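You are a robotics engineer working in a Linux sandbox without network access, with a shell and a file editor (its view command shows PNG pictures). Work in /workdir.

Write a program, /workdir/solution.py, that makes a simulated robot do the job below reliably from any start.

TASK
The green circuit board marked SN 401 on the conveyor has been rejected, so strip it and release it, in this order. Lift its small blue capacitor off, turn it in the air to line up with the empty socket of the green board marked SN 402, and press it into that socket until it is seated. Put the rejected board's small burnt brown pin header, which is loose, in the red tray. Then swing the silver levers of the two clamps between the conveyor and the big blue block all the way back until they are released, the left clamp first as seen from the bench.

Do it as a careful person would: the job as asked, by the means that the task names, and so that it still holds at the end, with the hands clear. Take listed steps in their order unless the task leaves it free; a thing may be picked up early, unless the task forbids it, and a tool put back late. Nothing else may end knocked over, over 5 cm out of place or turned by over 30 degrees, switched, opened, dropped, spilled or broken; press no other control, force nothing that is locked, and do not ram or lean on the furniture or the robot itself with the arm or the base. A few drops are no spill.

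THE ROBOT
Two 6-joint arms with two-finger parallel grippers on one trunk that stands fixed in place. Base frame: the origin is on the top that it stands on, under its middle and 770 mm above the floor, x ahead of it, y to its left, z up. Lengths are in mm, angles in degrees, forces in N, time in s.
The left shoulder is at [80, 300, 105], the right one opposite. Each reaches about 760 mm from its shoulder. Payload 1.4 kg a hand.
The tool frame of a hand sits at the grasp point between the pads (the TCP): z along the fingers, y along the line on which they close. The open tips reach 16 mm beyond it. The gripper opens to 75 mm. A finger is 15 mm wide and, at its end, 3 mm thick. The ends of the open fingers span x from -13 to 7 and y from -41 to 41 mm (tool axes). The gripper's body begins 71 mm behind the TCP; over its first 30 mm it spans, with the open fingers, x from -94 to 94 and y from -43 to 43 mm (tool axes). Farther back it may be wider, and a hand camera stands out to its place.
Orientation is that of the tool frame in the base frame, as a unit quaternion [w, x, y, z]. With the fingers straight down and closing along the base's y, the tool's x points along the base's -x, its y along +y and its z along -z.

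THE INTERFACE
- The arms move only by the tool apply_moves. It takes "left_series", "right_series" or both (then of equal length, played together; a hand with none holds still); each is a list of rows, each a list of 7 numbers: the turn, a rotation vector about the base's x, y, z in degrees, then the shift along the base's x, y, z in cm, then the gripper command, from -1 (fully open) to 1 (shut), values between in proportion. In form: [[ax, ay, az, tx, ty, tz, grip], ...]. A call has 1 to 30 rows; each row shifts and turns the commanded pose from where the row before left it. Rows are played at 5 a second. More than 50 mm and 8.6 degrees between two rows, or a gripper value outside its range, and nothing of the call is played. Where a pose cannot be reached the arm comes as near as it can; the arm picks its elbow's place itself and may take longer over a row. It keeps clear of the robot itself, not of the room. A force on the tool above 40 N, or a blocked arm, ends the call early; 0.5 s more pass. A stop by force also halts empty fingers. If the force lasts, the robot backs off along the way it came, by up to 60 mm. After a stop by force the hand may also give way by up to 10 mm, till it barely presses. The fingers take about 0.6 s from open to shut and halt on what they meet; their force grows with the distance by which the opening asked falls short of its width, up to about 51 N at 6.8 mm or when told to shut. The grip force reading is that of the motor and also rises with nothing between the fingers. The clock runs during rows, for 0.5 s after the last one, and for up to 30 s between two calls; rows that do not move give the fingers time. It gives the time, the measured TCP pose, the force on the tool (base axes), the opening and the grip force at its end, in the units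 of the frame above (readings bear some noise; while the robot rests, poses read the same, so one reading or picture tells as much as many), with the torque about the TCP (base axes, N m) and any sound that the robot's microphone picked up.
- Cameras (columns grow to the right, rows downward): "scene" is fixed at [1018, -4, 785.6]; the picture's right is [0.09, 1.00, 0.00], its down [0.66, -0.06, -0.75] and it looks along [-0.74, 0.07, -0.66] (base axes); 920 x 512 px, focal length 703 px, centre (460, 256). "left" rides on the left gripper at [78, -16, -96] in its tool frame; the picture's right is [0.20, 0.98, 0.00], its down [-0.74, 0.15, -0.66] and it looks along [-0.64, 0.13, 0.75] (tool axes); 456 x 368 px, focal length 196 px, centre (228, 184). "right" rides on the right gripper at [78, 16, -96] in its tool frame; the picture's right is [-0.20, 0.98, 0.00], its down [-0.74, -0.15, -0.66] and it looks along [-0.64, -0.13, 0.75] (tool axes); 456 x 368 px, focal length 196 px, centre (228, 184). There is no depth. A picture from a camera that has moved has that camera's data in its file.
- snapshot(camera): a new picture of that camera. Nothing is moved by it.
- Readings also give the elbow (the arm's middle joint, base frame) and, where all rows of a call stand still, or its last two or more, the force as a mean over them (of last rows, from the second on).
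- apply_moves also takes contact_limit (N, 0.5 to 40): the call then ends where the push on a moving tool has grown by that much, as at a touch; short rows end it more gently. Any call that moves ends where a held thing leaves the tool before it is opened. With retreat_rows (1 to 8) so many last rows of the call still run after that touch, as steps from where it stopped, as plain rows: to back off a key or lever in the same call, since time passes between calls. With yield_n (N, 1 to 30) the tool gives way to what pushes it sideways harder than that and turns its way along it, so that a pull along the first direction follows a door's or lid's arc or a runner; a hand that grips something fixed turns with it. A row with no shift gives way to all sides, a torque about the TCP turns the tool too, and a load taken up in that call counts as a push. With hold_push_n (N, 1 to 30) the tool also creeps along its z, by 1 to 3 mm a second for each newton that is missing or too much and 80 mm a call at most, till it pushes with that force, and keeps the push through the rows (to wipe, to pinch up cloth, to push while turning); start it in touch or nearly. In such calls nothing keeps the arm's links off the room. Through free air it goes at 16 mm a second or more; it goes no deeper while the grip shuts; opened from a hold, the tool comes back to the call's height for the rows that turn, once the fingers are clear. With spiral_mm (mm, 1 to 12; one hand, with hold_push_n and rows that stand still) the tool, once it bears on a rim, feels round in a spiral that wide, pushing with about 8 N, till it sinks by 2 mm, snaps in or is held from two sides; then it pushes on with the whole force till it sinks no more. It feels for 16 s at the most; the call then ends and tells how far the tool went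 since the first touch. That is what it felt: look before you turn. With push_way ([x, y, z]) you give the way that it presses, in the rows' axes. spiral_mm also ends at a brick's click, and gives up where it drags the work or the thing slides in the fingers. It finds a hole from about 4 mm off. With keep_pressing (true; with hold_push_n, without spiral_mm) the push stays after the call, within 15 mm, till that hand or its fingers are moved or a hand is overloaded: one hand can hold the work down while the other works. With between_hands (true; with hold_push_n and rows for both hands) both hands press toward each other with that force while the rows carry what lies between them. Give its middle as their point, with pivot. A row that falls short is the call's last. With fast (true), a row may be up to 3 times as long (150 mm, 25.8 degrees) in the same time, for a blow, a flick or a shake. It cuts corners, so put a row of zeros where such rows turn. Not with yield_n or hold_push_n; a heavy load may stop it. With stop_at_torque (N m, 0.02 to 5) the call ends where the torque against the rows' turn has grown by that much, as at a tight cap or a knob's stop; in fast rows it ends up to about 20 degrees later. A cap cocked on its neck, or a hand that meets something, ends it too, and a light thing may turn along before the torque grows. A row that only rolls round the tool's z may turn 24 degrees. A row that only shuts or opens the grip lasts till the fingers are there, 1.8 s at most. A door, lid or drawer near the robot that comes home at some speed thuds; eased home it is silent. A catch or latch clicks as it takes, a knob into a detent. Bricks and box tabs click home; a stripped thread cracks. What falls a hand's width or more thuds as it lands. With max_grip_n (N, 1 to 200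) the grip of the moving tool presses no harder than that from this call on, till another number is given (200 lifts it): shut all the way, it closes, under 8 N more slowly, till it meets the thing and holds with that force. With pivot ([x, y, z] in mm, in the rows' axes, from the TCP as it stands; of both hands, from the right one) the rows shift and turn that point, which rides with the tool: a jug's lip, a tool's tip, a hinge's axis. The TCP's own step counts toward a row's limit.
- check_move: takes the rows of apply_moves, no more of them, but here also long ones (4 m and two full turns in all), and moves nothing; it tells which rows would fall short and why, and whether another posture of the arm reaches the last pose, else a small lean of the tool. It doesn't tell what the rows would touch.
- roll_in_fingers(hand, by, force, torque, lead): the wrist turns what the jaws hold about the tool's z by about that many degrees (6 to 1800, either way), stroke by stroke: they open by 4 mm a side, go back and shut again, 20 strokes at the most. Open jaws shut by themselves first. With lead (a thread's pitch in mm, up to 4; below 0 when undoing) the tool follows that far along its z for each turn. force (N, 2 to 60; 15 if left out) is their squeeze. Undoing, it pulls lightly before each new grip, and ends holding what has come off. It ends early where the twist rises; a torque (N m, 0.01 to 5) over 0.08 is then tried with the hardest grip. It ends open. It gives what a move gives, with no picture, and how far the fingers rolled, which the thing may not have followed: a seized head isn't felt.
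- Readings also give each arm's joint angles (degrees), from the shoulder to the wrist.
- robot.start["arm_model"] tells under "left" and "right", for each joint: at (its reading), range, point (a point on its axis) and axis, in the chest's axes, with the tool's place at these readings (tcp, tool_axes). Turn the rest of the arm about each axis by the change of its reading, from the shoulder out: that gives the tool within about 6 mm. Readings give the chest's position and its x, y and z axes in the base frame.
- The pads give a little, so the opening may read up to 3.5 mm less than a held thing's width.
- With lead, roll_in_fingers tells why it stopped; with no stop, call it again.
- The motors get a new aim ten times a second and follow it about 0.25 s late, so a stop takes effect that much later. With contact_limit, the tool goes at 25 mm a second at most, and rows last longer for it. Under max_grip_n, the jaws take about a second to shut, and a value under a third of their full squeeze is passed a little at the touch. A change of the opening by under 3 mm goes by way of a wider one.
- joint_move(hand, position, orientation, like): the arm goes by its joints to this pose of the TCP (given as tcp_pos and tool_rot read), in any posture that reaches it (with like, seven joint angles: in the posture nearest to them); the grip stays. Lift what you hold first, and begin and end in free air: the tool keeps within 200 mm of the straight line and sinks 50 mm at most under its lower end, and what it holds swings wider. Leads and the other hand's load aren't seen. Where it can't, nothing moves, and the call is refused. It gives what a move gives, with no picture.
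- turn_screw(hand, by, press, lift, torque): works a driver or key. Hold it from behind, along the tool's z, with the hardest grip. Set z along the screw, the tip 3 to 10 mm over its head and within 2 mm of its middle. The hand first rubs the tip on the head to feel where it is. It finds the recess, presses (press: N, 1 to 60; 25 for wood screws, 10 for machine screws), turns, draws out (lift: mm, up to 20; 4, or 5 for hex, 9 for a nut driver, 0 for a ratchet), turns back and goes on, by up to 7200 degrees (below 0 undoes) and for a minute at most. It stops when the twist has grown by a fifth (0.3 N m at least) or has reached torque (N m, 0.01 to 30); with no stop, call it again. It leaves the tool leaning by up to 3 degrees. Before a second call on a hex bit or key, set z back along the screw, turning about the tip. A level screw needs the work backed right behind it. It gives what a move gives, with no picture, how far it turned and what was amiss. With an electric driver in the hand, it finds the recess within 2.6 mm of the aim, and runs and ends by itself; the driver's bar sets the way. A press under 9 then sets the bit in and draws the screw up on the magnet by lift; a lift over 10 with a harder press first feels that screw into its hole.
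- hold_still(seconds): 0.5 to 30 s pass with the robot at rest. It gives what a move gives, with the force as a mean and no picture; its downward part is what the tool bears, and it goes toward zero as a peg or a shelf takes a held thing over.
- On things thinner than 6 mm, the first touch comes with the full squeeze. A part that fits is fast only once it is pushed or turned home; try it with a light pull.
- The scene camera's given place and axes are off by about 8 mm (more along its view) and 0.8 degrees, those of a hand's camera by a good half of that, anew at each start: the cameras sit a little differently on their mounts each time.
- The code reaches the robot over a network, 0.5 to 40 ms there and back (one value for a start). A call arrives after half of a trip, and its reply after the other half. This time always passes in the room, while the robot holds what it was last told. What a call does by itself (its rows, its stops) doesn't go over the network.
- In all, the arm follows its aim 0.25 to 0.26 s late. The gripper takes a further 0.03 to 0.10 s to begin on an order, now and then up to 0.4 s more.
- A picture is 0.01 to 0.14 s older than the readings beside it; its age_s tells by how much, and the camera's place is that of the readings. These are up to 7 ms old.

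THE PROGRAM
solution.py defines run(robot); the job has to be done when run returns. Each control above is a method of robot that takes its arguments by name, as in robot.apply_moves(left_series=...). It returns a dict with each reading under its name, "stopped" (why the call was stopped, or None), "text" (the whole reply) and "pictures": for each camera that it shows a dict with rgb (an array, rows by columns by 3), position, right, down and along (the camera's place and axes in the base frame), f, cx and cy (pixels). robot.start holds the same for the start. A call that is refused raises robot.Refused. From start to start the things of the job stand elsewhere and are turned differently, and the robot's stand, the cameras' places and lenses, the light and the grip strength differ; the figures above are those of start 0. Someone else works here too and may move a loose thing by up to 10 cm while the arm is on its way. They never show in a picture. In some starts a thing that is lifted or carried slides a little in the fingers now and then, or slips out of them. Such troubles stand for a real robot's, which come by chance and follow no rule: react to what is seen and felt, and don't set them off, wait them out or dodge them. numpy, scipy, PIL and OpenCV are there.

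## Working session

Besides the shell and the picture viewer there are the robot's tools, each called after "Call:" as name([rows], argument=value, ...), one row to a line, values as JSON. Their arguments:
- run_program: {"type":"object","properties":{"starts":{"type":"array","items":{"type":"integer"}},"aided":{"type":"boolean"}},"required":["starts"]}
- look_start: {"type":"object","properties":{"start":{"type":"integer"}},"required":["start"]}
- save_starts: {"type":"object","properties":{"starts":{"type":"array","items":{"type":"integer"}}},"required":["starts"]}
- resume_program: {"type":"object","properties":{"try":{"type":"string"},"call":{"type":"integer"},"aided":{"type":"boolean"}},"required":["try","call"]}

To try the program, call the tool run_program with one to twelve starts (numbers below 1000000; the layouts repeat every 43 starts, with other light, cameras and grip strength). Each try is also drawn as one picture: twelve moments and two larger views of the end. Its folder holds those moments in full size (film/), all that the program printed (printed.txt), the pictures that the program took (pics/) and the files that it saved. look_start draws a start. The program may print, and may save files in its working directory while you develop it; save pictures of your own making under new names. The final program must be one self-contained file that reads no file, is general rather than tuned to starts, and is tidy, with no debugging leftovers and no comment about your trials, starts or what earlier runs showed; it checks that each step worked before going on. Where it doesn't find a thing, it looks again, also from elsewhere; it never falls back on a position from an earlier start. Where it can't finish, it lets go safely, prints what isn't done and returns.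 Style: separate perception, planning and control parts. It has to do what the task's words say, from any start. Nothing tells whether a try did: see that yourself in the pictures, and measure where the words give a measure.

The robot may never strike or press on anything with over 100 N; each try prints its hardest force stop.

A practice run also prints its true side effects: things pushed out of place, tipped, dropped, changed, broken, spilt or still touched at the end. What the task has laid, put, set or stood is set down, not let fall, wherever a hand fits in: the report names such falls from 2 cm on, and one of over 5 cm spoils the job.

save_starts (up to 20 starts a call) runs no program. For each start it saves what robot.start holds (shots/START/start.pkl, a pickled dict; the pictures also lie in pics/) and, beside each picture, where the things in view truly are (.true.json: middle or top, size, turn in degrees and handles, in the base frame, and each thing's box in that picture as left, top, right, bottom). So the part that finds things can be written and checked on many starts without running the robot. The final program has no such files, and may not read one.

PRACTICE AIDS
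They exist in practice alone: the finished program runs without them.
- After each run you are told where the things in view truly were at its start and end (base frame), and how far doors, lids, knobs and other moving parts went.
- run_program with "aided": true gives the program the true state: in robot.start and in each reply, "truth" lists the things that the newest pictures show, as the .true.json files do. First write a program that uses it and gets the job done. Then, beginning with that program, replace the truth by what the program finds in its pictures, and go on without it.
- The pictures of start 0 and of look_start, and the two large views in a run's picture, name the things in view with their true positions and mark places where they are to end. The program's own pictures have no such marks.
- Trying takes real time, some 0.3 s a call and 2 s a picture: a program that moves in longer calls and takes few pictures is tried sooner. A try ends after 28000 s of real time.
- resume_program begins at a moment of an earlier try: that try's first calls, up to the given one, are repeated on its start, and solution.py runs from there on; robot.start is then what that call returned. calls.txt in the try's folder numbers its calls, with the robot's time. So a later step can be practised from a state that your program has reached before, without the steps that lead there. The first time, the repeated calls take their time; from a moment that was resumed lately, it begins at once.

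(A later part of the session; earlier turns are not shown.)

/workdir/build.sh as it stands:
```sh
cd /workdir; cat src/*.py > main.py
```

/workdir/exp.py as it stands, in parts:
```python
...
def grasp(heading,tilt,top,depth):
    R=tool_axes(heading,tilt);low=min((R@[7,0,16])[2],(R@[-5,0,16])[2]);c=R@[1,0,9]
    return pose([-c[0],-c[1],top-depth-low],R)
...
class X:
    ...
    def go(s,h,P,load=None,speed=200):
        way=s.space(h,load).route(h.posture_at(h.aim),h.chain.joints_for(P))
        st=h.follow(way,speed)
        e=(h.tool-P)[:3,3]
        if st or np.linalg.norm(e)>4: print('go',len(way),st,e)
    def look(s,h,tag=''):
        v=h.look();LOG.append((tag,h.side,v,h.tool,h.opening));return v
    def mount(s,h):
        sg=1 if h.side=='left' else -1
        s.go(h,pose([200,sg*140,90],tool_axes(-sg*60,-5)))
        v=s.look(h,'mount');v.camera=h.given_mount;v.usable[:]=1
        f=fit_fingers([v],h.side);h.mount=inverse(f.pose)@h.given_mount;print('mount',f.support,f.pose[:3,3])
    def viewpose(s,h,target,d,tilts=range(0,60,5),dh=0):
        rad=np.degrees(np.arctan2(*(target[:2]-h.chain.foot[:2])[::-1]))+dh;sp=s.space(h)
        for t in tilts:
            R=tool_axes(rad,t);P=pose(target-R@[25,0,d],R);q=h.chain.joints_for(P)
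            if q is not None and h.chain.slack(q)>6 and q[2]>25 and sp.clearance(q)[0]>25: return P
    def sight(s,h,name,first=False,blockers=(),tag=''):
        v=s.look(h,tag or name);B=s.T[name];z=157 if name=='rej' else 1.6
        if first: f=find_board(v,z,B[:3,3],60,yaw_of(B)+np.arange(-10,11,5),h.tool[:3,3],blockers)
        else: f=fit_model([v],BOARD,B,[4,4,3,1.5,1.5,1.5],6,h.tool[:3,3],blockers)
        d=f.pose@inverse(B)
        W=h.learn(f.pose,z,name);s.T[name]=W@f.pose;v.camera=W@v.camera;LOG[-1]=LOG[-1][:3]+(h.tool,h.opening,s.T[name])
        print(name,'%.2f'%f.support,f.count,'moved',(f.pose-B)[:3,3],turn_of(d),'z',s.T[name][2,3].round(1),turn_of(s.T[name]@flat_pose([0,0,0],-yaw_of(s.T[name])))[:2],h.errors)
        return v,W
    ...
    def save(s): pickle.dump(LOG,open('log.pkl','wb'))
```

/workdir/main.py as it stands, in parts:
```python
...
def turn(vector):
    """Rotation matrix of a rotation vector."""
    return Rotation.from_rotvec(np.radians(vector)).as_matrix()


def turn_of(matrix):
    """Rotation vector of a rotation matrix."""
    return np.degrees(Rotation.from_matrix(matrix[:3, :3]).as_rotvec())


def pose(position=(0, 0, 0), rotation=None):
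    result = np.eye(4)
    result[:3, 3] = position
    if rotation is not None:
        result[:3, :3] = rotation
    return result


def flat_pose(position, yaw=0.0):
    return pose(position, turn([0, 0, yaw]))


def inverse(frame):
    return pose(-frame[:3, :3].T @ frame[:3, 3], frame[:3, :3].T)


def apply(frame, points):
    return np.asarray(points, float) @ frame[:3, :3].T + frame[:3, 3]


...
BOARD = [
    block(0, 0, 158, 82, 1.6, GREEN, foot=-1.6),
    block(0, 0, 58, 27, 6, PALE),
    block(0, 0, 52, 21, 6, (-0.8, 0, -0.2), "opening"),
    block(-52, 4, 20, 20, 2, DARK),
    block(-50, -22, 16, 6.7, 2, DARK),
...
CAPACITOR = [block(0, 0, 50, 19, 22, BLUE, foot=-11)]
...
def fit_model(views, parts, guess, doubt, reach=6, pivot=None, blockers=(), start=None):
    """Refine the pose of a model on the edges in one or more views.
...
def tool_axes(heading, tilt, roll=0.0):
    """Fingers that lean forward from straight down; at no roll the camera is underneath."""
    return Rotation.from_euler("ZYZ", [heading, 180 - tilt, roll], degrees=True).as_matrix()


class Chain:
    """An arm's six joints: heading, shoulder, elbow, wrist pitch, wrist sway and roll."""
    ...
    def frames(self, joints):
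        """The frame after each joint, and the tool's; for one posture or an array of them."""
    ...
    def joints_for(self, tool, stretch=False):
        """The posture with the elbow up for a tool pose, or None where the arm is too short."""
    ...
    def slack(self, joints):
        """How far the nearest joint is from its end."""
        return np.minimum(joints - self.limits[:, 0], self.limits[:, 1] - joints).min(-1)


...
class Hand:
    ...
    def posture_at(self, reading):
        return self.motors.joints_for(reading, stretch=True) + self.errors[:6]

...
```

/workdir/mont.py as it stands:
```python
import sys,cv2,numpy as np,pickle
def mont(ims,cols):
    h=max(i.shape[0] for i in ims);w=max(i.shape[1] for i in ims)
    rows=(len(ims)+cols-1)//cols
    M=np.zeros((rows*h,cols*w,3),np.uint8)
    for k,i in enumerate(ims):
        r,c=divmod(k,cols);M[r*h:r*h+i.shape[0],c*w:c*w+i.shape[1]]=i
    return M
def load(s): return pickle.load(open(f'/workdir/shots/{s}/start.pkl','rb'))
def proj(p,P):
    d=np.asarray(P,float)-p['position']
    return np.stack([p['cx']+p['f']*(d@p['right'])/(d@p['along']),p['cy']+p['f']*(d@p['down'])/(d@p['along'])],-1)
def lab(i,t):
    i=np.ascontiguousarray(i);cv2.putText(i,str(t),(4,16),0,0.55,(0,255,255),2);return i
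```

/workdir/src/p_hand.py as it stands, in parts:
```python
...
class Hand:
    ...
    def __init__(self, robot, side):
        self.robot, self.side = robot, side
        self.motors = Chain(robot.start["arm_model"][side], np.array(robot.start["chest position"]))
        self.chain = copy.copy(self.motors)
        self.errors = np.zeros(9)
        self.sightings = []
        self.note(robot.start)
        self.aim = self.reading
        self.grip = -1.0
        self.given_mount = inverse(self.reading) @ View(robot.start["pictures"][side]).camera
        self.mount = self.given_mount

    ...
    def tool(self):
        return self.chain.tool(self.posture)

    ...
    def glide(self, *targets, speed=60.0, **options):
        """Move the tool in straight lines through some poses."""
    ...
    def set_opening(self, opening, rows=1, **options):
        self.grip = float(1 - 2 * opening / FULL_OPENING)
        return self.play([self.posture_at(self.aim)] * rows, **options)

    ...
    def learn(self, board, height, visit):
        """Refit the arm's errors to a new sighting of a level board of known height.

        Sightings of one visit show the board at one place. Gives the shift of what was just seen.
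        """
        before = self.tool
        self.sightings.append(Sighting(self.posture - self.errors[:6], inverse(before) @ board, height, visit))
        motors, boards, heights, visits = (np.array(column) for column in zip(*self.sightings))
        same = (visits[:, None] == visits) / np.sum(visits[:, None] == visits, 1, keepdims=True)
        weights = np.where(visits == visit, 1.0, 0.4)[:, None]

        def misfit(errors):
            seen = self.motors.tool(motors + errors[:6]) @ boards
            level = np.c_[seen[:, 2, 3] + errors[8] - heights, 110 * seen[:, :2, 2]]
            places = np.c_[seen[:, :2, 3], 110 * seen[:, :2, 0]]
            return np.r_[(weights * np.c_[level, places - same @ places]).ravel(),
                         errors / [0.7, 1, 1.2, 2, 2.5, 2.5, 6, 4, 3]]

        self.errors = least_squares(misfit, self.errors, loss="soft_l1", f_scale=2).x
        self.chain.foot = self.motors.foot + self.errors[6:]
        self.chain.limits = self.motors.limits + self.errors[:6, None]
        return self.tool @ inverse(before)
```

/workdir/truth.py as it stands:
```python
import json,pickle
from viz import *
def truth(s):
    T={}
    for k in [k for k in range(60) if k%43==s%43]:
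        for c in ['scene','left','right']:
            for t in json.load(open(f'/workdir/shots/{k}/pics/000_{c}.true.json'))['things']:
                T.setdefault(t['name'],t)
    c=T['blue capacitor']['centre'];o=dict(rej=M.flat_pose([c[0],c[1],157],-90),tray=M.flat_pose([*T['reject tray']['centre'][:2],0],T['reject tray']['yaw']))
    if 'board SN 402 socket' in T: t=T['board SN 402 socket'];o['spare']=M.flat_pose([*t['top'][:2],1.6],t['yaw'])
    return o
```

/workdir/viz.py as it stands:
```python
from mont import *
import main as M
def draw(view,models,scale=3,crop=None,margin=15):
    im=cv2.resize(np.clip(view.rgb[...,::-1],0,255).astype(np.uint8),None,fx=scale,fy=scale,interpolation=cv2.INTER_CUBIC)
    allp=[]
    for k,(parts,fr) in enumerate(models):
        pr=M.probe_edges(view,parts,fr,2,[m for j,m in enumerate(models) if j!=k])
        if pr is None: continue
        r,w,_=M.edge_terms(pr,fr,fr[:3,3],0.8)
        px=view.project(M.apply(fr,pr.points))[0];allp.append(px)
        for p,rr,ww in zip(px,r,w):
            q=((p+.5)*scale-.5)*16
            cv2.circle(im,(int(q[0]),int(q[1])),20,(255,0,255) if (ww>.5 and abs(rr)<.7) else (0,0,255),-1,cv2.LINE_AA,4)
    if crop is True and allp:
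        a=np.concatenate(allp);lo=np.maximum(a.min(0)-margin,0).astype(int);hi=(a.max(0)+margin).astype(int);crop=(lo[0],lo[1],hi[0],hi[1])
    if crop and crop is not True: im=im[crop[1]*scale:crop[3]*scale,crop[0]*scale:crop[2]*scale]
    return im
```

Call:
run_program(starts=[3])

```text
start 3: the program ran to its end; ended at 47 s after 46 calls; force stops 0; side effects: none; picture: runs/013_start3/film.png
truly, at the start (base frame, mm): blue capacitor middle [524.0, 74.0, 174.0], turned -48.0 degrees; board SN 402 socket top [276.0, 47.0, 2.0], turned 130.0 degrees; burnt pin header middle [495.0, 74.0, 162.0], turned -90.0 degrees; reject tray middle [221.0, -294.0, 16.0], turned -111.0 degrees; left swing clamp middle [594.0, 137.0, 199.0], turned to 58.0 degrees (shut 0.0, open 58.0); right swing clamp middle [594.0, 9.0, 198.0], turned to 58.0 degrees (shut 0.0, open 58.0); board carrier middle [524.0, -426.0, 156.0], turned -90.0 degrees; left clamp piston middle [568.0, 142.0, 169.0], slid to 1.6 (shut 0.0, open 4.0); small pin header middle [625.0, -358.0, 165.0], turned -115.0 degrees; lamp switch middle [280.0, -495.0, 65.0], turned to 0.0 degrees (shut 0.0, open 90.0); small pin header middle [628.0, -382.0, 165.0], turned -68.0 degrees; circuit board middle [524.0, 74.0, 159.0], turned -90.0 degrees; board carrier middle [524.0, 74.0, 156.0], turned -90.0 degrees; small pin header middle [631.0, -406.0, 165.0], turned -71.0 degrees; small pin header middle [625.0, -430.0, 165.0], turned -74.0 degrees; small pin header middle [654.0, -362.0, 165.0], turned -77.0 degrees
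truly, at the end (base frame, mm): blue capacitor middle [278.0, 45.0, 13.0], turned -51.0 degrees; board SN 402 socket top [277.0, 45.0, 2.0], turned 129.0 degrees; burnt pin header middle [495.0, 74.0, 162.0], turned -90.0 degrees; reject tray middle [221.0, -294.0, 16.0], turned -111.0 degrees; left swing clamp middle [594.0, 137.0, 199.0], turned to 58.0 degrees (shut 0.0, open 58.0); right swing clamp middle [594.0, 9.0, 198.0], turned to 58.0 degrees (shut 0.0, open 58.0); circuit board middle [277.0, 45.0, 4.0], turned 129.0 degrees; board carrier middle [524.0, -426.0, 156.0], turned -90.0 degrees; small pin header middle [625.0, -358.0, 165.0], turned -115.0 degrees; lamp switch middle [280.0, -495.0, 65.0], turned to 0.0 degrees (shut 0.0, open 90.0); small pin header middle [628.0, -382.0, 165.0], turned -68.0 degrees; small pin header middle [631.0, -406.0, 165.0], turned -71.0 degrees; small pin header middle [625.0, -430.0, 165.0], turned -74.0 degrees; small pin header middle [654.0, -362.0, 165.0], turned -77.0 degrees; board carrier middle [524.0, 74.0, 156.0], turned -90.0 degrees; circuit board middle [524.0, 74.0, 159.0], turned -90.0 degrees
truly, parts that move: left swing clamp turns from 0 (shut) to 58 (open) degrees: 58 at the start, 58 to 58 on the way, 58 at the end; right swing clamp turns from 0 (shut) to 58 (open) degrees: 58 at the start, 58 to 58 on the way, 58 at the end; left clamp piston slides from 0 (shut) to 4 (open) mm: 1.6 at the start, 1.6 to 1.6 on the way, 1.6 at the end; lamp switch turns from 0 (shut) to 90 (open) degrees: 0 at the start, 0 to 0 on the way, 0 at the end; left socket contact slides from 0 (shut) to 2 (open) mm: -0 at the start, -0 to -0 on the way, -0 at the end; right socket contact slides from 0 (shut) to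 2 (open) mm: -0 at the start, -0 to -0 on the way, -0 at the end; right clamp piston slides from 0 (shut) to 4 (open) mm: 1.6 at the start, 1.6 to 1.6 on the way, 1.6 at the end
.6  0.   0.   1. ]
None time: 24.9
left_tcp_pos: [520.9, 70.1, 202.5]
left_tool_rot: [0.315, 0.401, 0.851, -0.127]
left_ft_force: [-5.5, 2.3, 0.0]
left_mean force: [-5.98, 2.64, -0.92]
left_torque: [-0.04, -0.01, -0.02]
left_gripper_width: 17.6
left_gripper_force: 58.9
left_joint angles: [23.5, 34.2, 0.0, 47.6, 61.0, 75.1, -22.0]
left_elbow: [214.0, 23
None 17.6
held 0.8409090909090909 37 [1.4 1.2 0.8 1.2 0.9 0.8] [ 2.5  1.5 -0.5] [-1.1  0.4  0.2]
spare 0.92 451 moved [-1.  -0.8  2. ] [-0.1  0.2 -0. ] z 1.7 [-0.4 -0.2] [-0.  -0.2  2.1  1.5 -0.1 -0.4 -0.   0.   2.9]
held 0.8409090909090909 37 [1.3 1.3 0.8 1.2 0.9 0.8] [ 1.8  1.5 -0. ] [-0.8  0.9  0.5]
spare 0.88 428 moved [-0.6  0.   0.2] [ 0.1 -0.   0. ] z 1.8 [-0.3 -0.2] [-0.  -0.2  2.1  1.6 -0.  -0.3  0.   0.   2.9]
held 0.8372093023255814 36 [1.3 1.3 0.8 1.2 0.9 0.8] [1.4 1.2 0.2] [0.5 0.9 0.3]
spare 0.87 418 moved [-0.3 -0.1 -0.3] [0.  0.1 0. ] z 1.5 [-0.2 -0. ] [-0.  -0.1  2.   1.6  0.  -0.2  0.   0.   3. ]
held 0.8409090909090909 37 [1.3 1.3 0.8 1.2 0.9 0.8] [0.9 1.1 0.4] [0.6 0.8 0.2]
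settled 2 [ 0.3 -0.2 -0. ]
7 None [-1.5 -0.9  7.1] [0.1 0.4 0.1] [1.1 0.  1.6] 17.6 None
5 None [-0.7 -0.3  6.3] [0.2 0.  0.2] [-1.4  1.9  4. ] 17.6 None
3 None [ 0.1 -0.   3.8] [ 0.1 -0.   0.2] [-0.8  0.1  3.4] 17.6 None
1 None [ 0.5 -0.   3.4] [ 0.2 -0.2  0.1] [-0.1  0.1  4.3] 17.6 None
-1 None [ 0.8 -0.1  1.2] [ 0.2 -0.5  0.2] [-0.2  0.1  2.2] 17.6 None
-3 None [1.2 0.1 0.3] [ 0.1 -0.6  0.2] [-1.1  2.   7.6] 17.6 None
-6 None [ 6.4 -0.1  0.3] [ 0.1 -1.8  0.3] [-2.2  2.9 12.3] 17.6 None
-9 None [9.  0.  0.3] [ 0.1 -2.5  0.2] [-2.2  2.6 13.5] 17.6 None
time: 43.8
left_tcp_pos: [273.8, 29.5, 43.4]
left_tool_rot: [0.325, 0.408, 0.838, -0.157]
left_ft_force: [-2.2, 2.6, 13.5]
left_torque: [0.36, 0.3, 0.02]
left_gripper_width: 17.6
left_gripper_force: 59.6
left_joint angles: [51.8, -6.0, 0.0, 137.4, 6.4, 90.0, -0.2]
left_elbow: [55.0, 306.0, 368.0]
right_tcp_pos: [398.8, -297.4, 131.1]
right_tool_rot: [0.003, 0.003, 1.0, 0.002]
right_ft_force: [-0.5, 0.7, -0.6]
right_torque: [0.0, 0.0, 0.01]
right_gripper_width: 75.0
right_gripper_force: 0.1
right_joint angles: [0.2, 24.9, 0.0, 72.8, 82.1, 89.8, 0.6]
right_elbow: [191.1, -300.1, 345.0]
left joints allow a turn about the tool's z of: [120.0, -120.0]
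chest position: [-0.3, -0.1, 105.0]
chest axes: [[1.0, 0.0, 0.0001], [0.0, 1.0, 0.0], [-0.0001, 0.0, 1.0]]
spare 0.87 458 moved [ 2.3 -1.6  0.4] [-0.  -0.2 -0.3] z 1.9 [-0.2 -0.2] [-0.  -0.1  2.2  1.5 -0.  -0.2  0.   0.   3.5]
```

```bash
cd /workdir; export OMP_NUM_THREADS=1; head -12 runs/013_start3/printed.txt; cat > showlog.py <<'E'
from viz import *
import glob,sys
d=sorted(glob.glob('runs/*'))[-1] if len(sys.argv)<2 or sys.argv[1]=='-' else glob.glob('runs/%s*'%sys.argv[1])[0]
L=pickle.load(open(d+'/log.pkl','rb'));tags=sys.argv[2].split(',') if len(sys.argv)>2 else None
ims=[]
for i,e in enumerate(L):
    if tags and e[0] not in tags and str(i) not in tags: continue
    v=e[2];im=np.clip(v.rgb[...,::-1],0,255).astype(np.uint8)
    im=cv2.resize(im[20:230,88:368],None,fx=2,fy=2,interpolation=cv2.INTER_CUBIC)
    m=cv2.resize(v.usable[20:230,88:368],None,fx=2,fy=2,interpolation=cv2.INTER_NEAREST)
    cv2.drawContours(im,cv2.findContours(m,cv2.RETR_LIST,cv2.CHAIN_APPROX_SIMPLE)[0],-1,(0,255,255),1)
    ims.append(lab(im[::-1,::-1],f'{i} {e[0]}'))
cv2.imwrite('v/m.png',mont(ims,3))
E
python showlog.py - 4,5,6,7,8,9,11,12,13
```

```text
mount 0.8470588235294118 [-5.6 -0.4  1.1]
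spare 0.94 435 moved [ -2.2 -15.    1.2] [-2.8 -2.  -1.9] z 1.6 [-0.1 -0.1] [-0.   0.4  0.6  2.3 -0.3  0.   0.   0.   0.1]
spare 0.91 440 moved [ 1.7 -3.8  1.9] [-0.2 -0.5  0.3] z 1.5 [-0.4 -0.1] [-0.   0.   1.7  1.7 -0.2 -0.5  0.   0.   2.1]
rej 0.77 318 moved [-8.5 -0.4 -2.8] [ 0.4 -0.1 -0.7] z 156.5 [-0.1 -0.3] [-0.  -0.1  1.2  2.  -0.1 -0.8  0.   0.   0.5]
rej 0.77 321 moved [ 0.1 -0.7  1. ] [-0.6 -0.3 -0.6] z 157.1 [-0.4 -0.3] [-0.  -0.1  1.2  2.1 -0.6 -1.4  0.   0.   0.9]
rej 0.78 393 moved [-1.6 -1.8  0. ] [0.2 0.  0.1] z 157.1 [-0.2 -0.2] [ 0.   0.   1.1  2.3 -0.1 -0.9 -0.   0.   1.2]
settled 4 [-0.9  0.5 -2.6]
rej 0.76 378 moved [-0.6  0.4 -0.2] [-0.  -0.1  0.1] z 157.0 [-0.3 -0.2] [ 0.   0.   1.   2.5  0.  -0.6  0.   0.   1. ]
None time: 24.9
left_tcp_pos: [520.9, 70.1, 202.5]
left_tool_rot: [0.315, 0.401, 0.851, -0.127]
left_ft_force: [-5.5, 2.3, 0.0]
```

View /workdir/v/m.png

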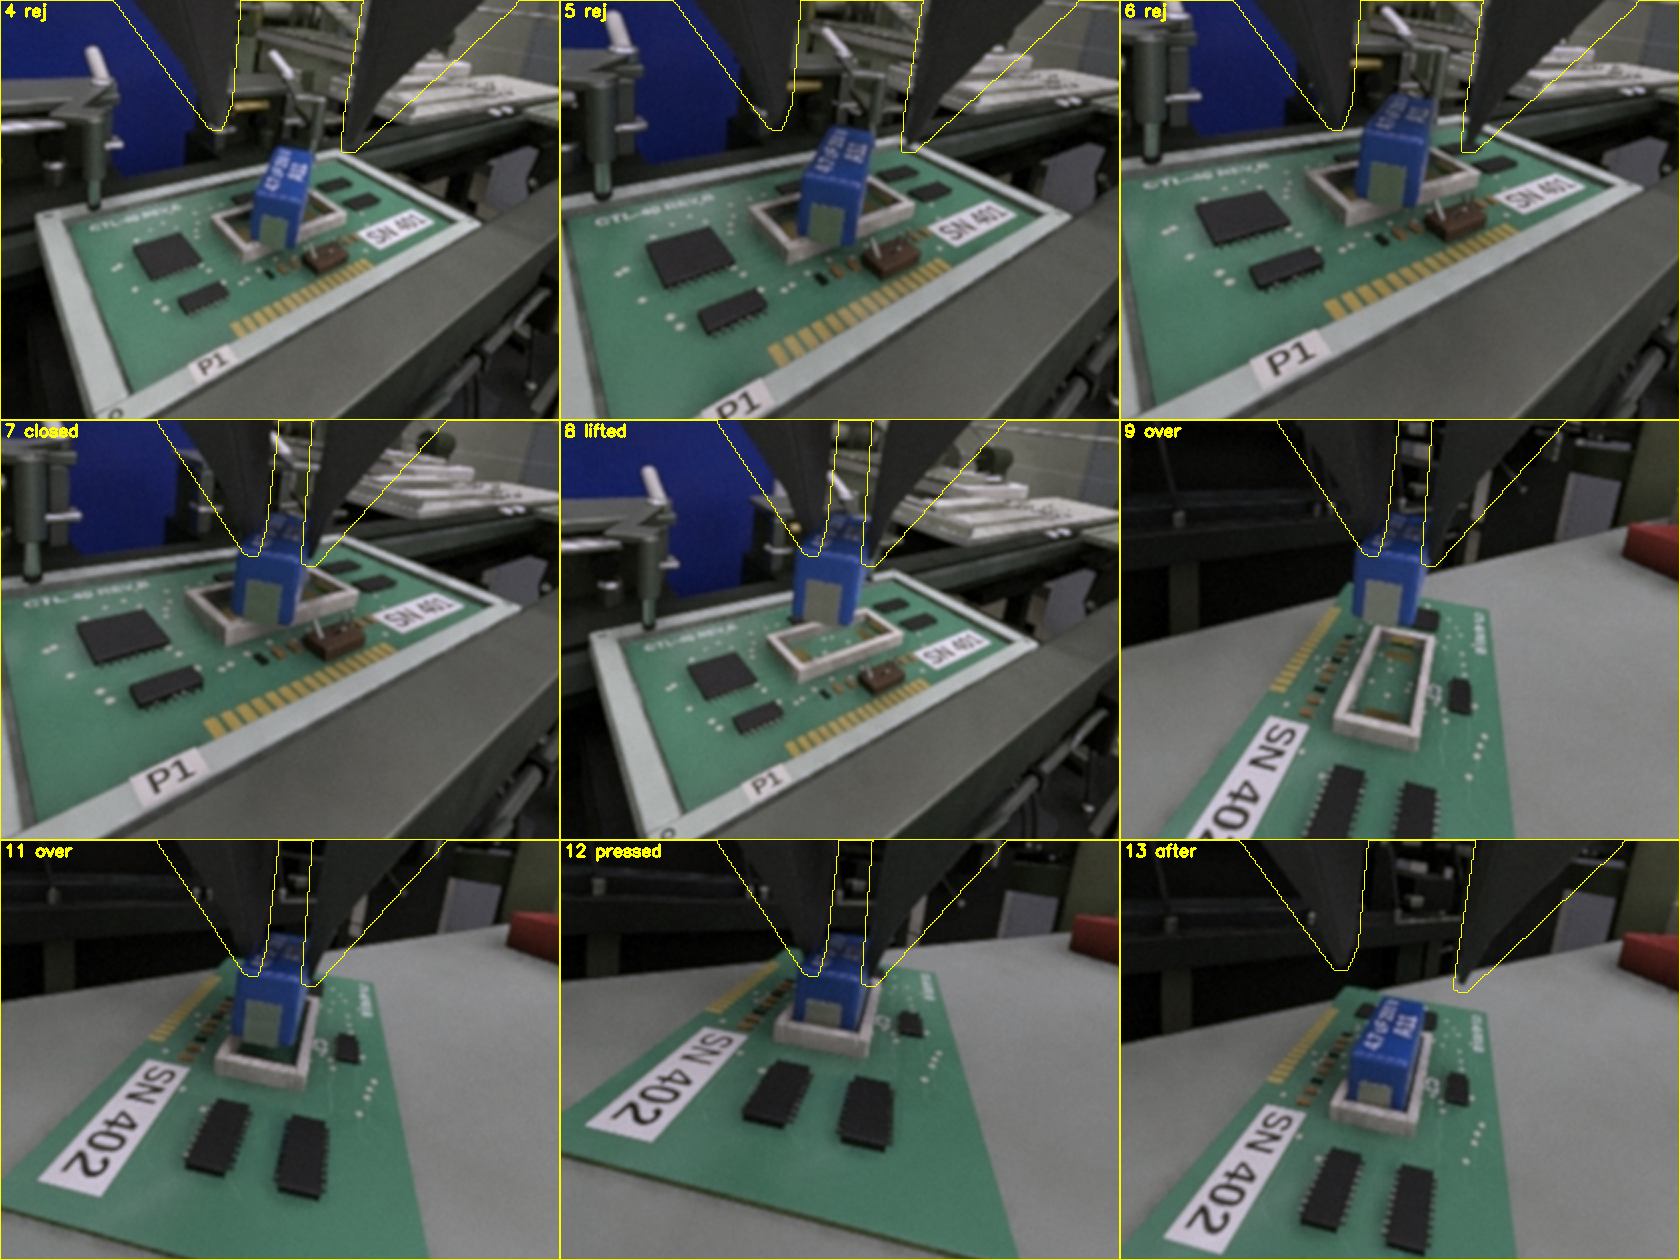

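```bash
cd /workdir; export OMP_NUM_THREADS=1; python - <<'E'
p='/workdir/src/p_hand.py';s=open(p).read()
s=s.replace("np.zeros(9)","np.zeros(7)").replace("errors[8]","errors[6]").replace("2.5, 2.5, 6, 4, 3]","2.5, 2.5, 3]").replace("self.motors.foot + self.errors[6:]","self.motors.foot + [0, 0, self.errors[6]]")
open(p,'w').write(s)
E
sh build.sh; cat >> exp.py <<'E'
CAPL=flat_pose([0,0,17],42)
def fetch(x,tilt):
    h=x.H['left'];T=x.T
    x.mount(h)
    x.go(h,x.viewpose(h,T['spare'][:3,3],110));x.sight(h,'spare',True)
    x.go(h,x.viewpose(h,T['spare'][:3,3],80,range(35,60,5)));x.sight(h,'spare')
    x.go(h,x.viewpose(h,T['rej'][:3,3],120))
    x.sight(h,'rej',True,[(CAPACITOR,T['rej']@CAPL)])
    G=grasp(0,tilt,11,12);h.set_opening(45)
    hover=lambda d,z:T['rej']@CAPL@pose([-d,0,z])@G
    x.go(h,hover(30,40));x.sight(h,'rej',False,[(CAPACITOR,T['rej']@CAPL)])
    h.glide(hover(0,18));x.sight(h,'rej',False,[(CAPACITOR,T['rej']@CAPL)])
    h.glide(hover(0,0),speed=30)
    h.set_opening(0);held=inverse(h.tool)@T['rej']@CAPL
    h.glide(hover(0,14),hover(30,40))
    best=None
    for flip in (0,180):
        q=h.chain.joints_for(T['spare']@flat_pose([0,0,40],flip)@inverse(held))
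        if q is not None and (best is None or h.chain.slack(q)>best[0]): best=(h.chain.slack(q),flip)
    x.go(h,T['spare']@flat_pose([0,0,51],best[1])@inverse(held),apply(held,list(itertools.product((-25,25),(-10,10),(-11,11)))),150)
    return h,held,best[1]
E
cat > solution.py <<'E'
import sys
sys.path.insert(0,'/workdir')
from exp import *
def run(robot):
    x=X(robot)
    try: job(x,robot)
    finally: x.save()
def job(x,robot):
    import io,contextlib
    T=x.T
    with contextlib.redirect_stdout(io.StringIO()): h,held,flip=fetch(x,46 if T['rej'][0,3]>550 else 36)
    seat=lambda:T['spare']@flat_pose([0,0,11],flip)
    over=lambda z,dx=0,dy=0,yaw=0:seat()@pose([dx,dy,z],turn([0,0,yaw]))@inverse(held)
    def corner(x_,y_,z,p,r):
        c=np.array([25,9.5,-11]);return seat()@pose(c+[x_,y_,z],turn([-r,p,0]))@pose(-c)@inverse(held)
    def see():
        with contextlib.redirect_stdout(io.StringIO()): v,W=x.sight(h,'spare',False,[(CAPACITOR,h.tool@held)],'over')
        return fit_model([v],CAPACITOR,h.tool@held,[3,3,3,2,2,2],4,blockers=[(BOARD,T['spare'])])
    f=see();h.glide(over(14));f=see();held=inverse(h.tool)@f.pose
    for mode,dx,dy in [('s',0,0),('s',1.5,0),('s',-1.5,0),('s',0,1.5),('s',0,-1.5),('s',3,0),('s',-3,0),('s',0,3),('s',0,-3),('c',0,0),('c',2,2),('c',-2,2),('c',2,-2),('c',-2,-2),('c',0,0)]:
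        h.glide(over(14));f=see();e=inverse(h.tool@held)@f.pose;S0=seat()
        if mode=='s':
            h.glide(over(8,dx,dy),speed=20);a=(inverse(seat())@h.tool@held)[:3,3]
            h.glide(over(3,dx,dy),speed=12);b=(inverse(seat())@h.tool@held)[:3,3]
            h.glide(over(-2,dx,dy),speed=12)
        else:
            h.glide(corner(dx-4,dy-3,9,10,10),corner(dx-4,dy-3,2.5,10,10),speed=20);a=apply(inverse(seat())@h.tool@held,[25,9.5,-11])-[25,9.5,-11]
            h.glide(corner(dx-2,dy+3,2.5,10,10),corner(dx+3,dy+4,2,10,0),speed=20);b=apply(inverse(seat())@h.tool@held,[25,9.5,-11])-[25,9.5,-11]
            h.glide(corner(dx+6,dy+4,1,0,0),corner(dx+6,dy+4,-2,0,0),speed=20)
        c=(inverse(seat())@h.tool@held)[:3,3];F=h.force;f=see();r=inverse(seat())@f.pose
        print(mode,dx,dy,'held',e[:3,3],turn_of(e),'a',a,'b',b,'c',c,'F',F[2],'seen',r[:3,3],turn_of(r),'board',(inverse(S0)@seat())[:3,3],h.reply.get('sound') or '')
    h.set_opening(40);h.glide(over(30));print([t for t in robot.snapshot(camera='left').get('truth',{}).get('things',[]) if 'contact' in t['name']])
E
```

```text
(no output)
```

Call:
run_program(starts=[4])

```text
start 4: the program ran to its end; ended at 190 s after 113 calls; force stops 0; side effects: none; picture: runs/014_start4/film.png
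truly, at the start (base frame, mm): blue capacitor middle [574.0, 74.0, 174.0], turned -48.0 degrees; board SN 402 socket top [262.0, 141.0, 2.0], turned 149.0 degrees; burnt pin header middle [545.0, 74.0, 162.0], turned -90.0 degrees; reject tray middle [247.0, -155.0, 16.0], turned -159.0 degrees; left swing clamp middle [644.0, 137.0, 199.0], turned to 58.0 degrees (shut 0.0, open 58.0); right swing clamp middle [644.0, 9.0, 198.0], turned to 58.0 degrees (shut 0.0, open 58.0); board carrier middle [574.0, -426.0, 156.0], turned -90.0 degrees; lamp switch middle [330.0, -495.0, 65.0], turned to 0.0 degrees (shut 0.0, open 90.0); circuit board middle [262.0, 141.0, 4.0], turned 149.0 degrees; main switch middle [255.0, -495.0, 65.0], turned to 90.0 degrees (shut 0.0, open 90.0); left clamp piston middle [618.0, 142.0, 169.0], slid to 1.6 (shut 0.0, open 4.0); small pin header middle [675.0, -358.0, 165.0], turned -115.0 degrees; board carrier middle [574.0, 74.0, 156.0], turned -90.0 degrees; circuit board middle [574.0, 74.0, 159.0], turned -90.0 degrees; small pin header middle [678.0, -382.0, 165.0], turned -68.0 degrees; small pin header middle [681.0, -406.0, 165.0], turned -71.0 degrees
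truly, at the end (base frame, mm): blue capacitor middle [309.0, 117.0, 18.0], turned -40.0 degrees; board SN 402 socket top [279.0, 139.0, 2.0], turned 141.0 degrees; burnt pin header middle [545.0, 74.0, 162.0], turned -90.0 degrees; reject tray middle [247.0, -155.0, 16.0], turned -159.0 degrees; left swing clamp middle [644.0, 137.0, 199.0], turned to 58.0 degrees (shut 0.0, open 58.0); right swing clamp middle [644.0, 9.0, 198.0], turned to 58.0 degrees (shut 0.0, open 58.0); circuit board middle [279.0, 139.0, 4.0], turned 141.0 degrees; left socket contact middle [299.0, 122.0, 4.0], slid to -0.0 (shut 0.0, open 2.0); board carrier middle [574.0, -426.0, 156.0], turned -90.0 degrees; lamp switch middle [330.0, -495.0, 65.0], turned to 0.0 degrees (shut 0.0, open 90.0); main switch middle [255.0, -495.0, 65.0], turned to 90.0 degrees (shut 0.0, open 90.0); small pin header middle [675.0, -358.0, 165.0], turned -115.0 degrees; small pin header middle [678.0, -382.0, 165.0], turned -68.0 degrees; small pin header middle [681.0, -406.0, 165.0], turned -71.0 degrees; small pin header middle [675.0, -430.0, 165.0], turned -74.0 degrees; small pin header middle [704.0, -362.0, 165.0], turned -77.0 degrees
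truly, parts that move: left swing clamp turns from 0 (shut) to 58 (open) degrees: 58 at the start, 58 to 58 on the way, 58 at the end; right swing clamp turns from 0 (shut) to 58 (open) degrees: 58 at the start, 58 to 58 on the way, 58 at the end; lamp switch turns from 0 (shut) to 90 (open) degrees: 0 at the start, 0 to 0 on the way, 0 at the end; main switch turns from 0 (shut) to 90 (open) degrees: 90 at the start, 90 to 90 on the way, 90 at the end; left clamp piston slides from 0 (shut) to 4 (open) mm: 1.6 at the start, 1.6 to 1.6 on the way, 1.6 at the end; left socket contact slides from 0 (shut) to 2 (open) mm: -0 at the start, -0 to -0 on the way, -0 at the end; right clamp piston slides from 0 (shut) to 4 (open) mm: 1.6 at the start, 1.6 to 1.6 on the way, 1.6 at the end; right socket contact slides from 0 (shut) to 2 (open) mm: -0 at the start, -0 to -0 on the way, -0 at the end
.3 -0.4] a [-1.   0.1  6.5] b [ 0.6 -0.8  3.3] c [ 4.3 -0.   2.4] F 4.5 seen [1.4 0.7 2.6] [-0.9 -1.4  0.7] board [ 2.2 -0.1 -0.3] 
s 1.5 0 held [ 0.3 -0.1  0.1] [-0.2  0.4 -0.1] a [ 0.7 -1.1  7.2] b [1.9 0.  3.4] c [ 5.  -0.4  0.3] F 4.6 seen [1.1 0.5 0.6] [-0.4 -0.8  1.6] board [ 3.  -0.5 -0.3] 
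s -1.5 0 held [ 0.6 -0.1 -3.1] [ 0.  2. -0.] a [-3.9  0.3  5.3] b [-4.4 -0.5  0.2] c [-0.7 -1.1 -1.9] F 3.0 seen [1.  1.3 2.1] [-7.8 -2.   1.5] board [-0.9 -1.9 -4.3] 
s 0 1.5 held [ 1.4 -0.1  1.2] [-0.1  2.9 -0.2] a [-0.9  1.5  6.3] b [0.5 0.9 2.6] c [5.4 1.5 1.8] F 3.9 seen [1.7 0.6 3. ] [-5.2 -0.7  1.6] board [ 4.3  1.4 -1.8] 
s 0 -1.5 held [ 0.  -0.2 -0.1] [-0.4 -0.   0.1] a [ 0.3 -2.2  6.2] b [-1.5 -2.4  0.2] c [ 1.  -1.9 -3.6] F 2.7 seen [ 1.2 -0.3  1.8] [-0.3 -1.2  1.3] board [ 0.4 -0.4 -5.5] 
s 3 0 held [ 0.  -0.2 -0.1] [-0.4 -0.   0. ] a [2.7 1.  5. ] b [ 1.6  0.1 -0.5] c [ 3.1  0.6 -4.2] F 2.9 seen [1.6 0.  1.9] [-3.3 -0.4  1.3] board [ 1.6  2.5 -6.3] 
s -3 0 held [ 0.1 -0.3 -0. ] [-0.5 -0.   0.1] a [13.7 -0.1  5.5] b [12.5 -0.1  0.9] c [12.9  0.8 -3.2] F 1.9 seen [ 1.8 -0.3  2.1] [-0.6  0.3  1.2] board [10.5 17.  -5.5] 
s 0 3 held [1.7 0.1 1. ] [-0.4  2.4  0.1] a [14.2  3.9  2.9] b [13.1  3.3 -1.3] c [15.6  3.6 -4.6] F 2.9 seen [1.2 0.1 1.4] [-3.2 -1.4  1.3] board [14.5  7.5 -6.1] 
s 0 -3 held [1.8 0.1 2.1] [0.4 2.2 0.1] a [14.8 -2.4  4.1] b [15.3 -1.5 -0.9] c [19.2 -1.7 -2.8] F 2.8 seen [1.5 0.5 1.3] [-4.7 -0.7  1.2] board [17.5 -1.5 -4.2] 
c 0 0 held [ 0.  -0.2 -0.1] [-0.3 -0.   0. ] a [11.6 -1.6 -0.8] b [19.2  3.5 -1.7] c [25.3  3.7 -3. ] F 1.8 seen [22.   1.   1.1] [-0.2 -0.5  1.1] board [ 2.9  3.1 -3.7] 
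c 2 2 held [ 0.  -0.2 -0.1] [-0.5 -0.   0. ] a [15.3 -1.3 -0. ] b [21.2  3.7 -1.4] c [26.5  3.6 -3.2] F 2.4 seen [12.5 -1.3  5. ] [ 0.8 -1.  -0.1] board [13.3  2.8 -8.1] 
c -2 2 held [ 0.6 -0.2 -0. ] [0.1 0.5 0.2] a [13.4 -2.6  3.6] b [22.3  3.5  2.9] c [31.1  5.   6. ] F 7.5 seen [33.4  5.7  6.5] [ 0.6 -1.   0.2] board [-3.3 -5.7 -0.2] 
c 2 -2 held [ 0.7 -0.1 -0.1] [-0.3  0.3  0.2] a [15.  -6.   2.8] b [24.3 -0.1  2.5] c [36.8  1.3  6.4] F 8.2 seen [39.8  1.4  6.3] [ 0.5 -1.6  0.6] board [-4.9 -3.4  0.3] 
c -2 -2 held [ 0.8 -0.1 -0.1] [-0.3  0.3  0.2] a [13.1 -5.8  2.8] b [22.9 -0.1  2.6] c [34.2  0.8  7. ] F 9.6 seen [37.3  1.9  6.8] [ 0.8 -2.1  0.4] board [-4.2 -1.9  0.2] 
c 0 0 held [ 0.1 -0.2 -0. ] [-0.3  0.4  0.3] a [16.1 -4.2  2.1] b [25.   0.9  2.6] c [36.8  1.2  7.6] F 8.8 seen [38.   2.1  6.8] [ 0.3 -2.   0.3] board [-1.7 -0.   0.6] 
[]
```

```bash
cd /workdir; export OMP_NUM_THREADS=1
cat > solution.py <<'E'
import sys
sys.path.insert(0,'/workdir')
from exp import *
def run(robot):
    x=X(robot)
    try: job(x,robot)
    finally: x.save()
def job(x,robot):
    import io,contextlib
    T=x.T;quiet=lambda:contextlib.redirect_stdout(io.StringIO())
    with quiet(): h,held,flip=fetch(x,46 if T['rej'][0,3]>550 else 36)
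    seat=lambda:T['spare']@flat_pose([0,0,11],flip)
    over=lambda z,dx=0,dy=0,yaw=0:seat()@pose([dx,dy,z],turn([0,0,yaw]))@inverse(held)
    def see():
        with quiet(): v,W=x.sight(h,'spare',False,[(CAPACITOR,h.tool@held)],'over')
        return fit_model([v],CAPACITOR,h.tool@held,[3,3,3,2,2,2],4,blockers=[(BOARD,T['spare'])])
    f=see();h.glide(over(14));f=see();held=inverse(h.tool)@f.pose
    h.glide(over(8),speed=20);K=[]
    for z in (0,-3,-6,-9,-12):
        h.glide(over(z,z*.8),speed=15);h.set_opening(0,4);K.append((h.posture,h.posture_at(h.aim),h.reply))
    h.glide(over(0));h.set_opening(40);h.glide(over(30));x.look(h,'after')
    # header
    H=lambda:T['rej']@pose([0,-29,0])@flat_pose([0,0,0],90)
    tilt=50 if T['rej'][0,3]>550 else 38
    def hg(back,z):
        R=tool_axes(0,tilt);return H()@pose(np.array([-1-back,0,z])-R@[7,0,16],R)
    h.set_opening(36);x.go(h,hg(30,50))
    with quiet():
        x.sight(h,'rej',tag='hdr');h.glide(hg(5,20));x.sight(h,'rej',tag='hdr')
    for z in (4,1,-1,-3):
        h.glide(hg(0,z),speed=20)
        with quiet(): x.sight(h,'rej',tag='hdr')
        print(z,apply(inverse(H())@h.tool,[7,0,16]),h.force)
    h.glide(hg(0,.5),speed=20);h.set_opening(0);print(h.opening);x.look(h,'hdr closed')
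    print(h.glide(hg(0,15),hg(30,50)),h.opening);x.look(h,'hdr up')
    tr=T['tray'][:3,3];rad=np.degrees(np.arctan2(tr[1]-300,tr[0]-60));R=tool_axes(rad,15)
    x.go(h,pose(tr+[0,0,90],R));x.look(h,'tray');h.glide(pose(tr+[0,0,24],R));x.look(h,'tray');h.set_opening(40);x.look(h,'tray');h.glide(pose(tr+[0,0,90],R));x.look(h,'tray')
    # levers
    h.set_opening(0)
    S=lambda:T['rej']@flat_pose([0,0,0],90)
    for piv in ([93,52,0],[93,-75,-2]):
        P=apply(S(),piv);rad=np.degrees(np.arctan2(P[1]-300,P[0]-60))
        def lp(a,z,back=0,r=23):
            R=tool_axes(rad,tilt,45);return S()@pose(np.array(piv)+[r*np.cos(np.radians(a))-back,r*np.sin(np.radians(a)),z]-R@[4,0,16],R)
        for tilt in range(45,85,2):
            qs=[h.chain.joints_for(lp(*a)) for a in ((35,48),(-50,48),(35,70,30),(-50,65,10))]
            if all(q is not None and q[2]>22 for q in qs): break
        print('tilt',tilt)
        x.go(h,lp(35,75,50))
        with quiet(): x.sight(h,'rej',tag='lever')
        h.glide(lp(35,60,10),lp(35,48))
        with quiet(): x.sight(h,'rej',tag='lever')
        for a in (10,-10,-25,-40,-50,-60):
            st=h.glide(lp(a,48),speed=20);print(a,st,(h.tool-lp(a,48))[:3,3],h.force,h.reply.get('sound'))
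            if a in(-10,-40,-60): x.look(h,'lever')
        h.glide(lp(-30,48),lp(-30,65,10),lp(-30,80,60));x.look(h,'lever')
    pickle.dump(K,open('k.pkl','wb'))
E
```

```text
(no output)
```

Call:
run_program(starts=[9])

```text
start 9: the program ran to its end; ended at 114 s after 92 calls; force stops 0; side effects: none; picture: runs/015_start9/film.png
truly, at the start (base frame, mm): blue capacitor middle [524.0, 74.0, 174.0], turned -48.0 degrees; board SN 402 socket top [206.0, 107.0, 2.0], turned 62.0 degrees; burnt pin header middle [495.0, 74.0, 162.0], turned -90.0 degrees; reject tray middle [230.0, -108.0, 16.0], turned -16.0 degrees; left swing clamp middle [594.0, 137.0, 199.0], turned to 58.0 degrees (shut 0.0, open 58.0); right swing clamp middle [594.0, 9.0, 198.0], turned to 58.0 degrees (shut 0.0, open 58.0); board carrier middle [524.0, -426.0, 156.0], turned -90.0 degrees; left clamp piston middle [568.0, 142.0, 169.0], slid to 1.6 (shut 0.0, open 4.0); circuit board middle [524.0, 74.0, 159.0], turned -90.0 degrees; board carrier middle [524.0, 74.0, 156.0], turned -90.0 degrees; circuit board middle [206.0, 107.0, 4.0], turned 62.0 degrees; board carrier middle [524.0, 609.0, 156.0], turned -90.0 degrees
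truly, at the end (base frame, mm): blue capacitor middle [206.0, 108.0, 14.0], turned -118.0 degrees; board SN 402 socket top [207.0, 107.0, 2.0], turned 62.0 degrees; burnt pin header middle [233.0, -107.0, 10.0], turned -157.0 degrees; reject tray middle [230.0, -108.0, 16.0], turned -16.0 degrees; left swing clamp middle [594.0, 137.0, 199.0], turned to 57.1 degrees (shut 0.0, open 58.0); right swing clamp middle [595.0, 10.0, 198.0], turned to 56.8 degrees (shut 0.0, open 58.0); right clamp piston middle [568.0, 16.0, 169.0], slid to 1.6 (shut 0.0, open 4.0); circuit board middle [525.0, 73.0, 159.0], turned -90.0 degrees; board carrier middle [524.0, 74.0, 156.0], turned -90.0 degrees; board carrier middle [524.0, -426.0, 156.0], turned -90.0 degrees; small pin header middle [625.0, -358.0, 165.0], turned -115.0 degrees; circuit board middle [207.0, 107.0, 4.0], turned 62.0 degrees
truly, parts that move: left swing clamp turns from 0 (shut) to 58 (open) degrees: 58 at the start, 56.8 to 58 on the way, 57.1 at the end; right swing clamp turns from 0 (shut) to 58 (open) degrees: 58 at the start, 56.8 to 58 on the way, 56.8 at the end; left clamp piston slides from 0 (shut) to 4 (open) mm: 1.6 at the start, 1.6 to 1.6 on the way, 1.6 at the end; left socket contact slides from 0 (shut) to 2 (open) mm: -0 at the start, -0 to -0 on the way, -0 at the end; lamp switch turns from 0 (shut) to 90 (open) degrees: 0 at the start, 0 to 0 on the way, 0 at the end; main switch turns from 0 (shut) to 90 (open) degrees: 90 at the start, 90 to 90 on the way, 90 at the end; reverse button slides from 0 (shut) to 3 (open) mm: -0 at the start, -0 to -0 on the way, -0 at the end; right clamp piston slides from 0 (shut) to 4 (open) mm: 1.6 at the start, 1.6 to 1.6 on the way, 1.6 at the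 end
4 [-0.7  1.1  1.9] [ 2.8 -0.5  1.6]
1 [0.1 1.  0.9] [-4.   1.8 -2. ]
-1 [-0.4  0.9 -0.2] [ 0.5 -0.6  2.2]
-3 [ 0.2  0.7 -0.5] [ 2.9 -1.2  5.2]
16.6
None 16.8
tilt 51
10 None [-4.1  7.3  2.3] [-10.    6.    1.3] None
-10 None [-4.4 13.9  2.5] [-2.1  3.3  8.1] None
-25 None [-2.8 18.6  2.4] [-9.9  8.4  2. ] None
-40 None [-0.2 22.7  3.1] [3.  5.2 7.3] None
-50 None [ 2.1 24.8  3.2] [4.1 5.3 6.7] None
-60 None [ 5.2 26.4  3.8] [6.6 7.3 5.2] None
tilt 61
10 None [-1.2  4.1  2. ] [-0.5  0.8  8.2] None
-10 None [-1.2 10.8  1. ] [-4.8  4.9  4.2] None
-25 None [-0.  15.6  0.9] [-10.5  10.2   2.4] None
-40 None [ 2.7 19.7  1.2] [-8.4 10.5  1.1] None
-50 None [ 4.9 22.1  1.4] [2.2 4.5 6.5] None
-60 None [ 7.6 23.6  1.8] [5.2 5.1 4.9] None
```

```bash
cd /workdir; export OMP_NUM_THREADS=1; python showlog.py - 9,11,15,16,17,19,20,21,22,23,24,26; cp v/m.png v/m1.png; python showlog.py - 25,27,28,29,30,32; cat > t7.py <<'E'
from truth import *
np.set_printoptions(precision=2,suppress=True,linewidth=170)
st=load(9);c=M.Chain(st['arm_model']['left'],np.array(st['chest position']))
for q,qa,r in pickle.load(open('runs/015_start9/k.pkl','rb')):
    F=c.frames(q);A=np.einsum('kij,kj->ki',F[:6,:3,:3],c.AXES);J=np.cross(A,F[6,:3,3]-F[:6,:3,3])/1000
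    f=np.array(r['left_mean force']);tau=J@f+A@r['left_torque'];print(q-qa,f,r['left_torque'],tau,tau/np.radians(q-qa),(c.tool(q)-c.tool(qa))[:3,3])
E
python t7.py
```

```text
[ 0.49 -0.35 -0.77  1.6   1.07  0.4 ] [ 0.48  3.57 19.9 ] [0.47, -0.26, 0.01] [ 0.63 -3.94 -4.24  0.18  0.32 -0.07] [ 72.58 650.31 317.53   6.57  17.46  -9.93] [-1.16 -0.34  5.37]
[ 0.35 -0.09 -0.27  0.63  1.59  0.04] [-1.62  2.57 12.81] [0.29, -0.19, 0.02] [ 0.1  -2.42 -2.12  0.5   0.37 -0.12] [  16.51 1597.35  455.04   45.18   13.29 -172.5 ] [-2.14 -2.16  3.17]
[ 0.38 -0.25 -0.58  1.01  2.29 -0.02] [-0.91  1.97 18.23] [0.33, -0.24, 0.06] [ 0.19 -3.62 -3.73  0.21  0.73 -0.1 ] [ 27.98 815.58 371.31  12.08  18.17 301.23] [-2.71 -3.98  5.85]
[ 0.16 -0.55 -0.67  1.2   2.98 -0.18] [ 0.28  2.73 21.31] [0.39, -0.2, 0.01] [ 0.47 -4.22 -4.57  0.12  0.76 -0.07] [163.04 439.37 389.9    5.79  14.64  21.66] [-4.28 -6.22  8.14]
[ 0.56 -0.26 -0.95  1.64  4.24  0.09] [-0.77  1.98 22.83] [0.39, -0.23, -0.03] [ 0.12 -4.5  -4.7   0.24  1.12 -0.06] [  12.51 1006.65  284.26    8.47   15.17  -33.91] [-4.97 -7.94  9.8 ]
```

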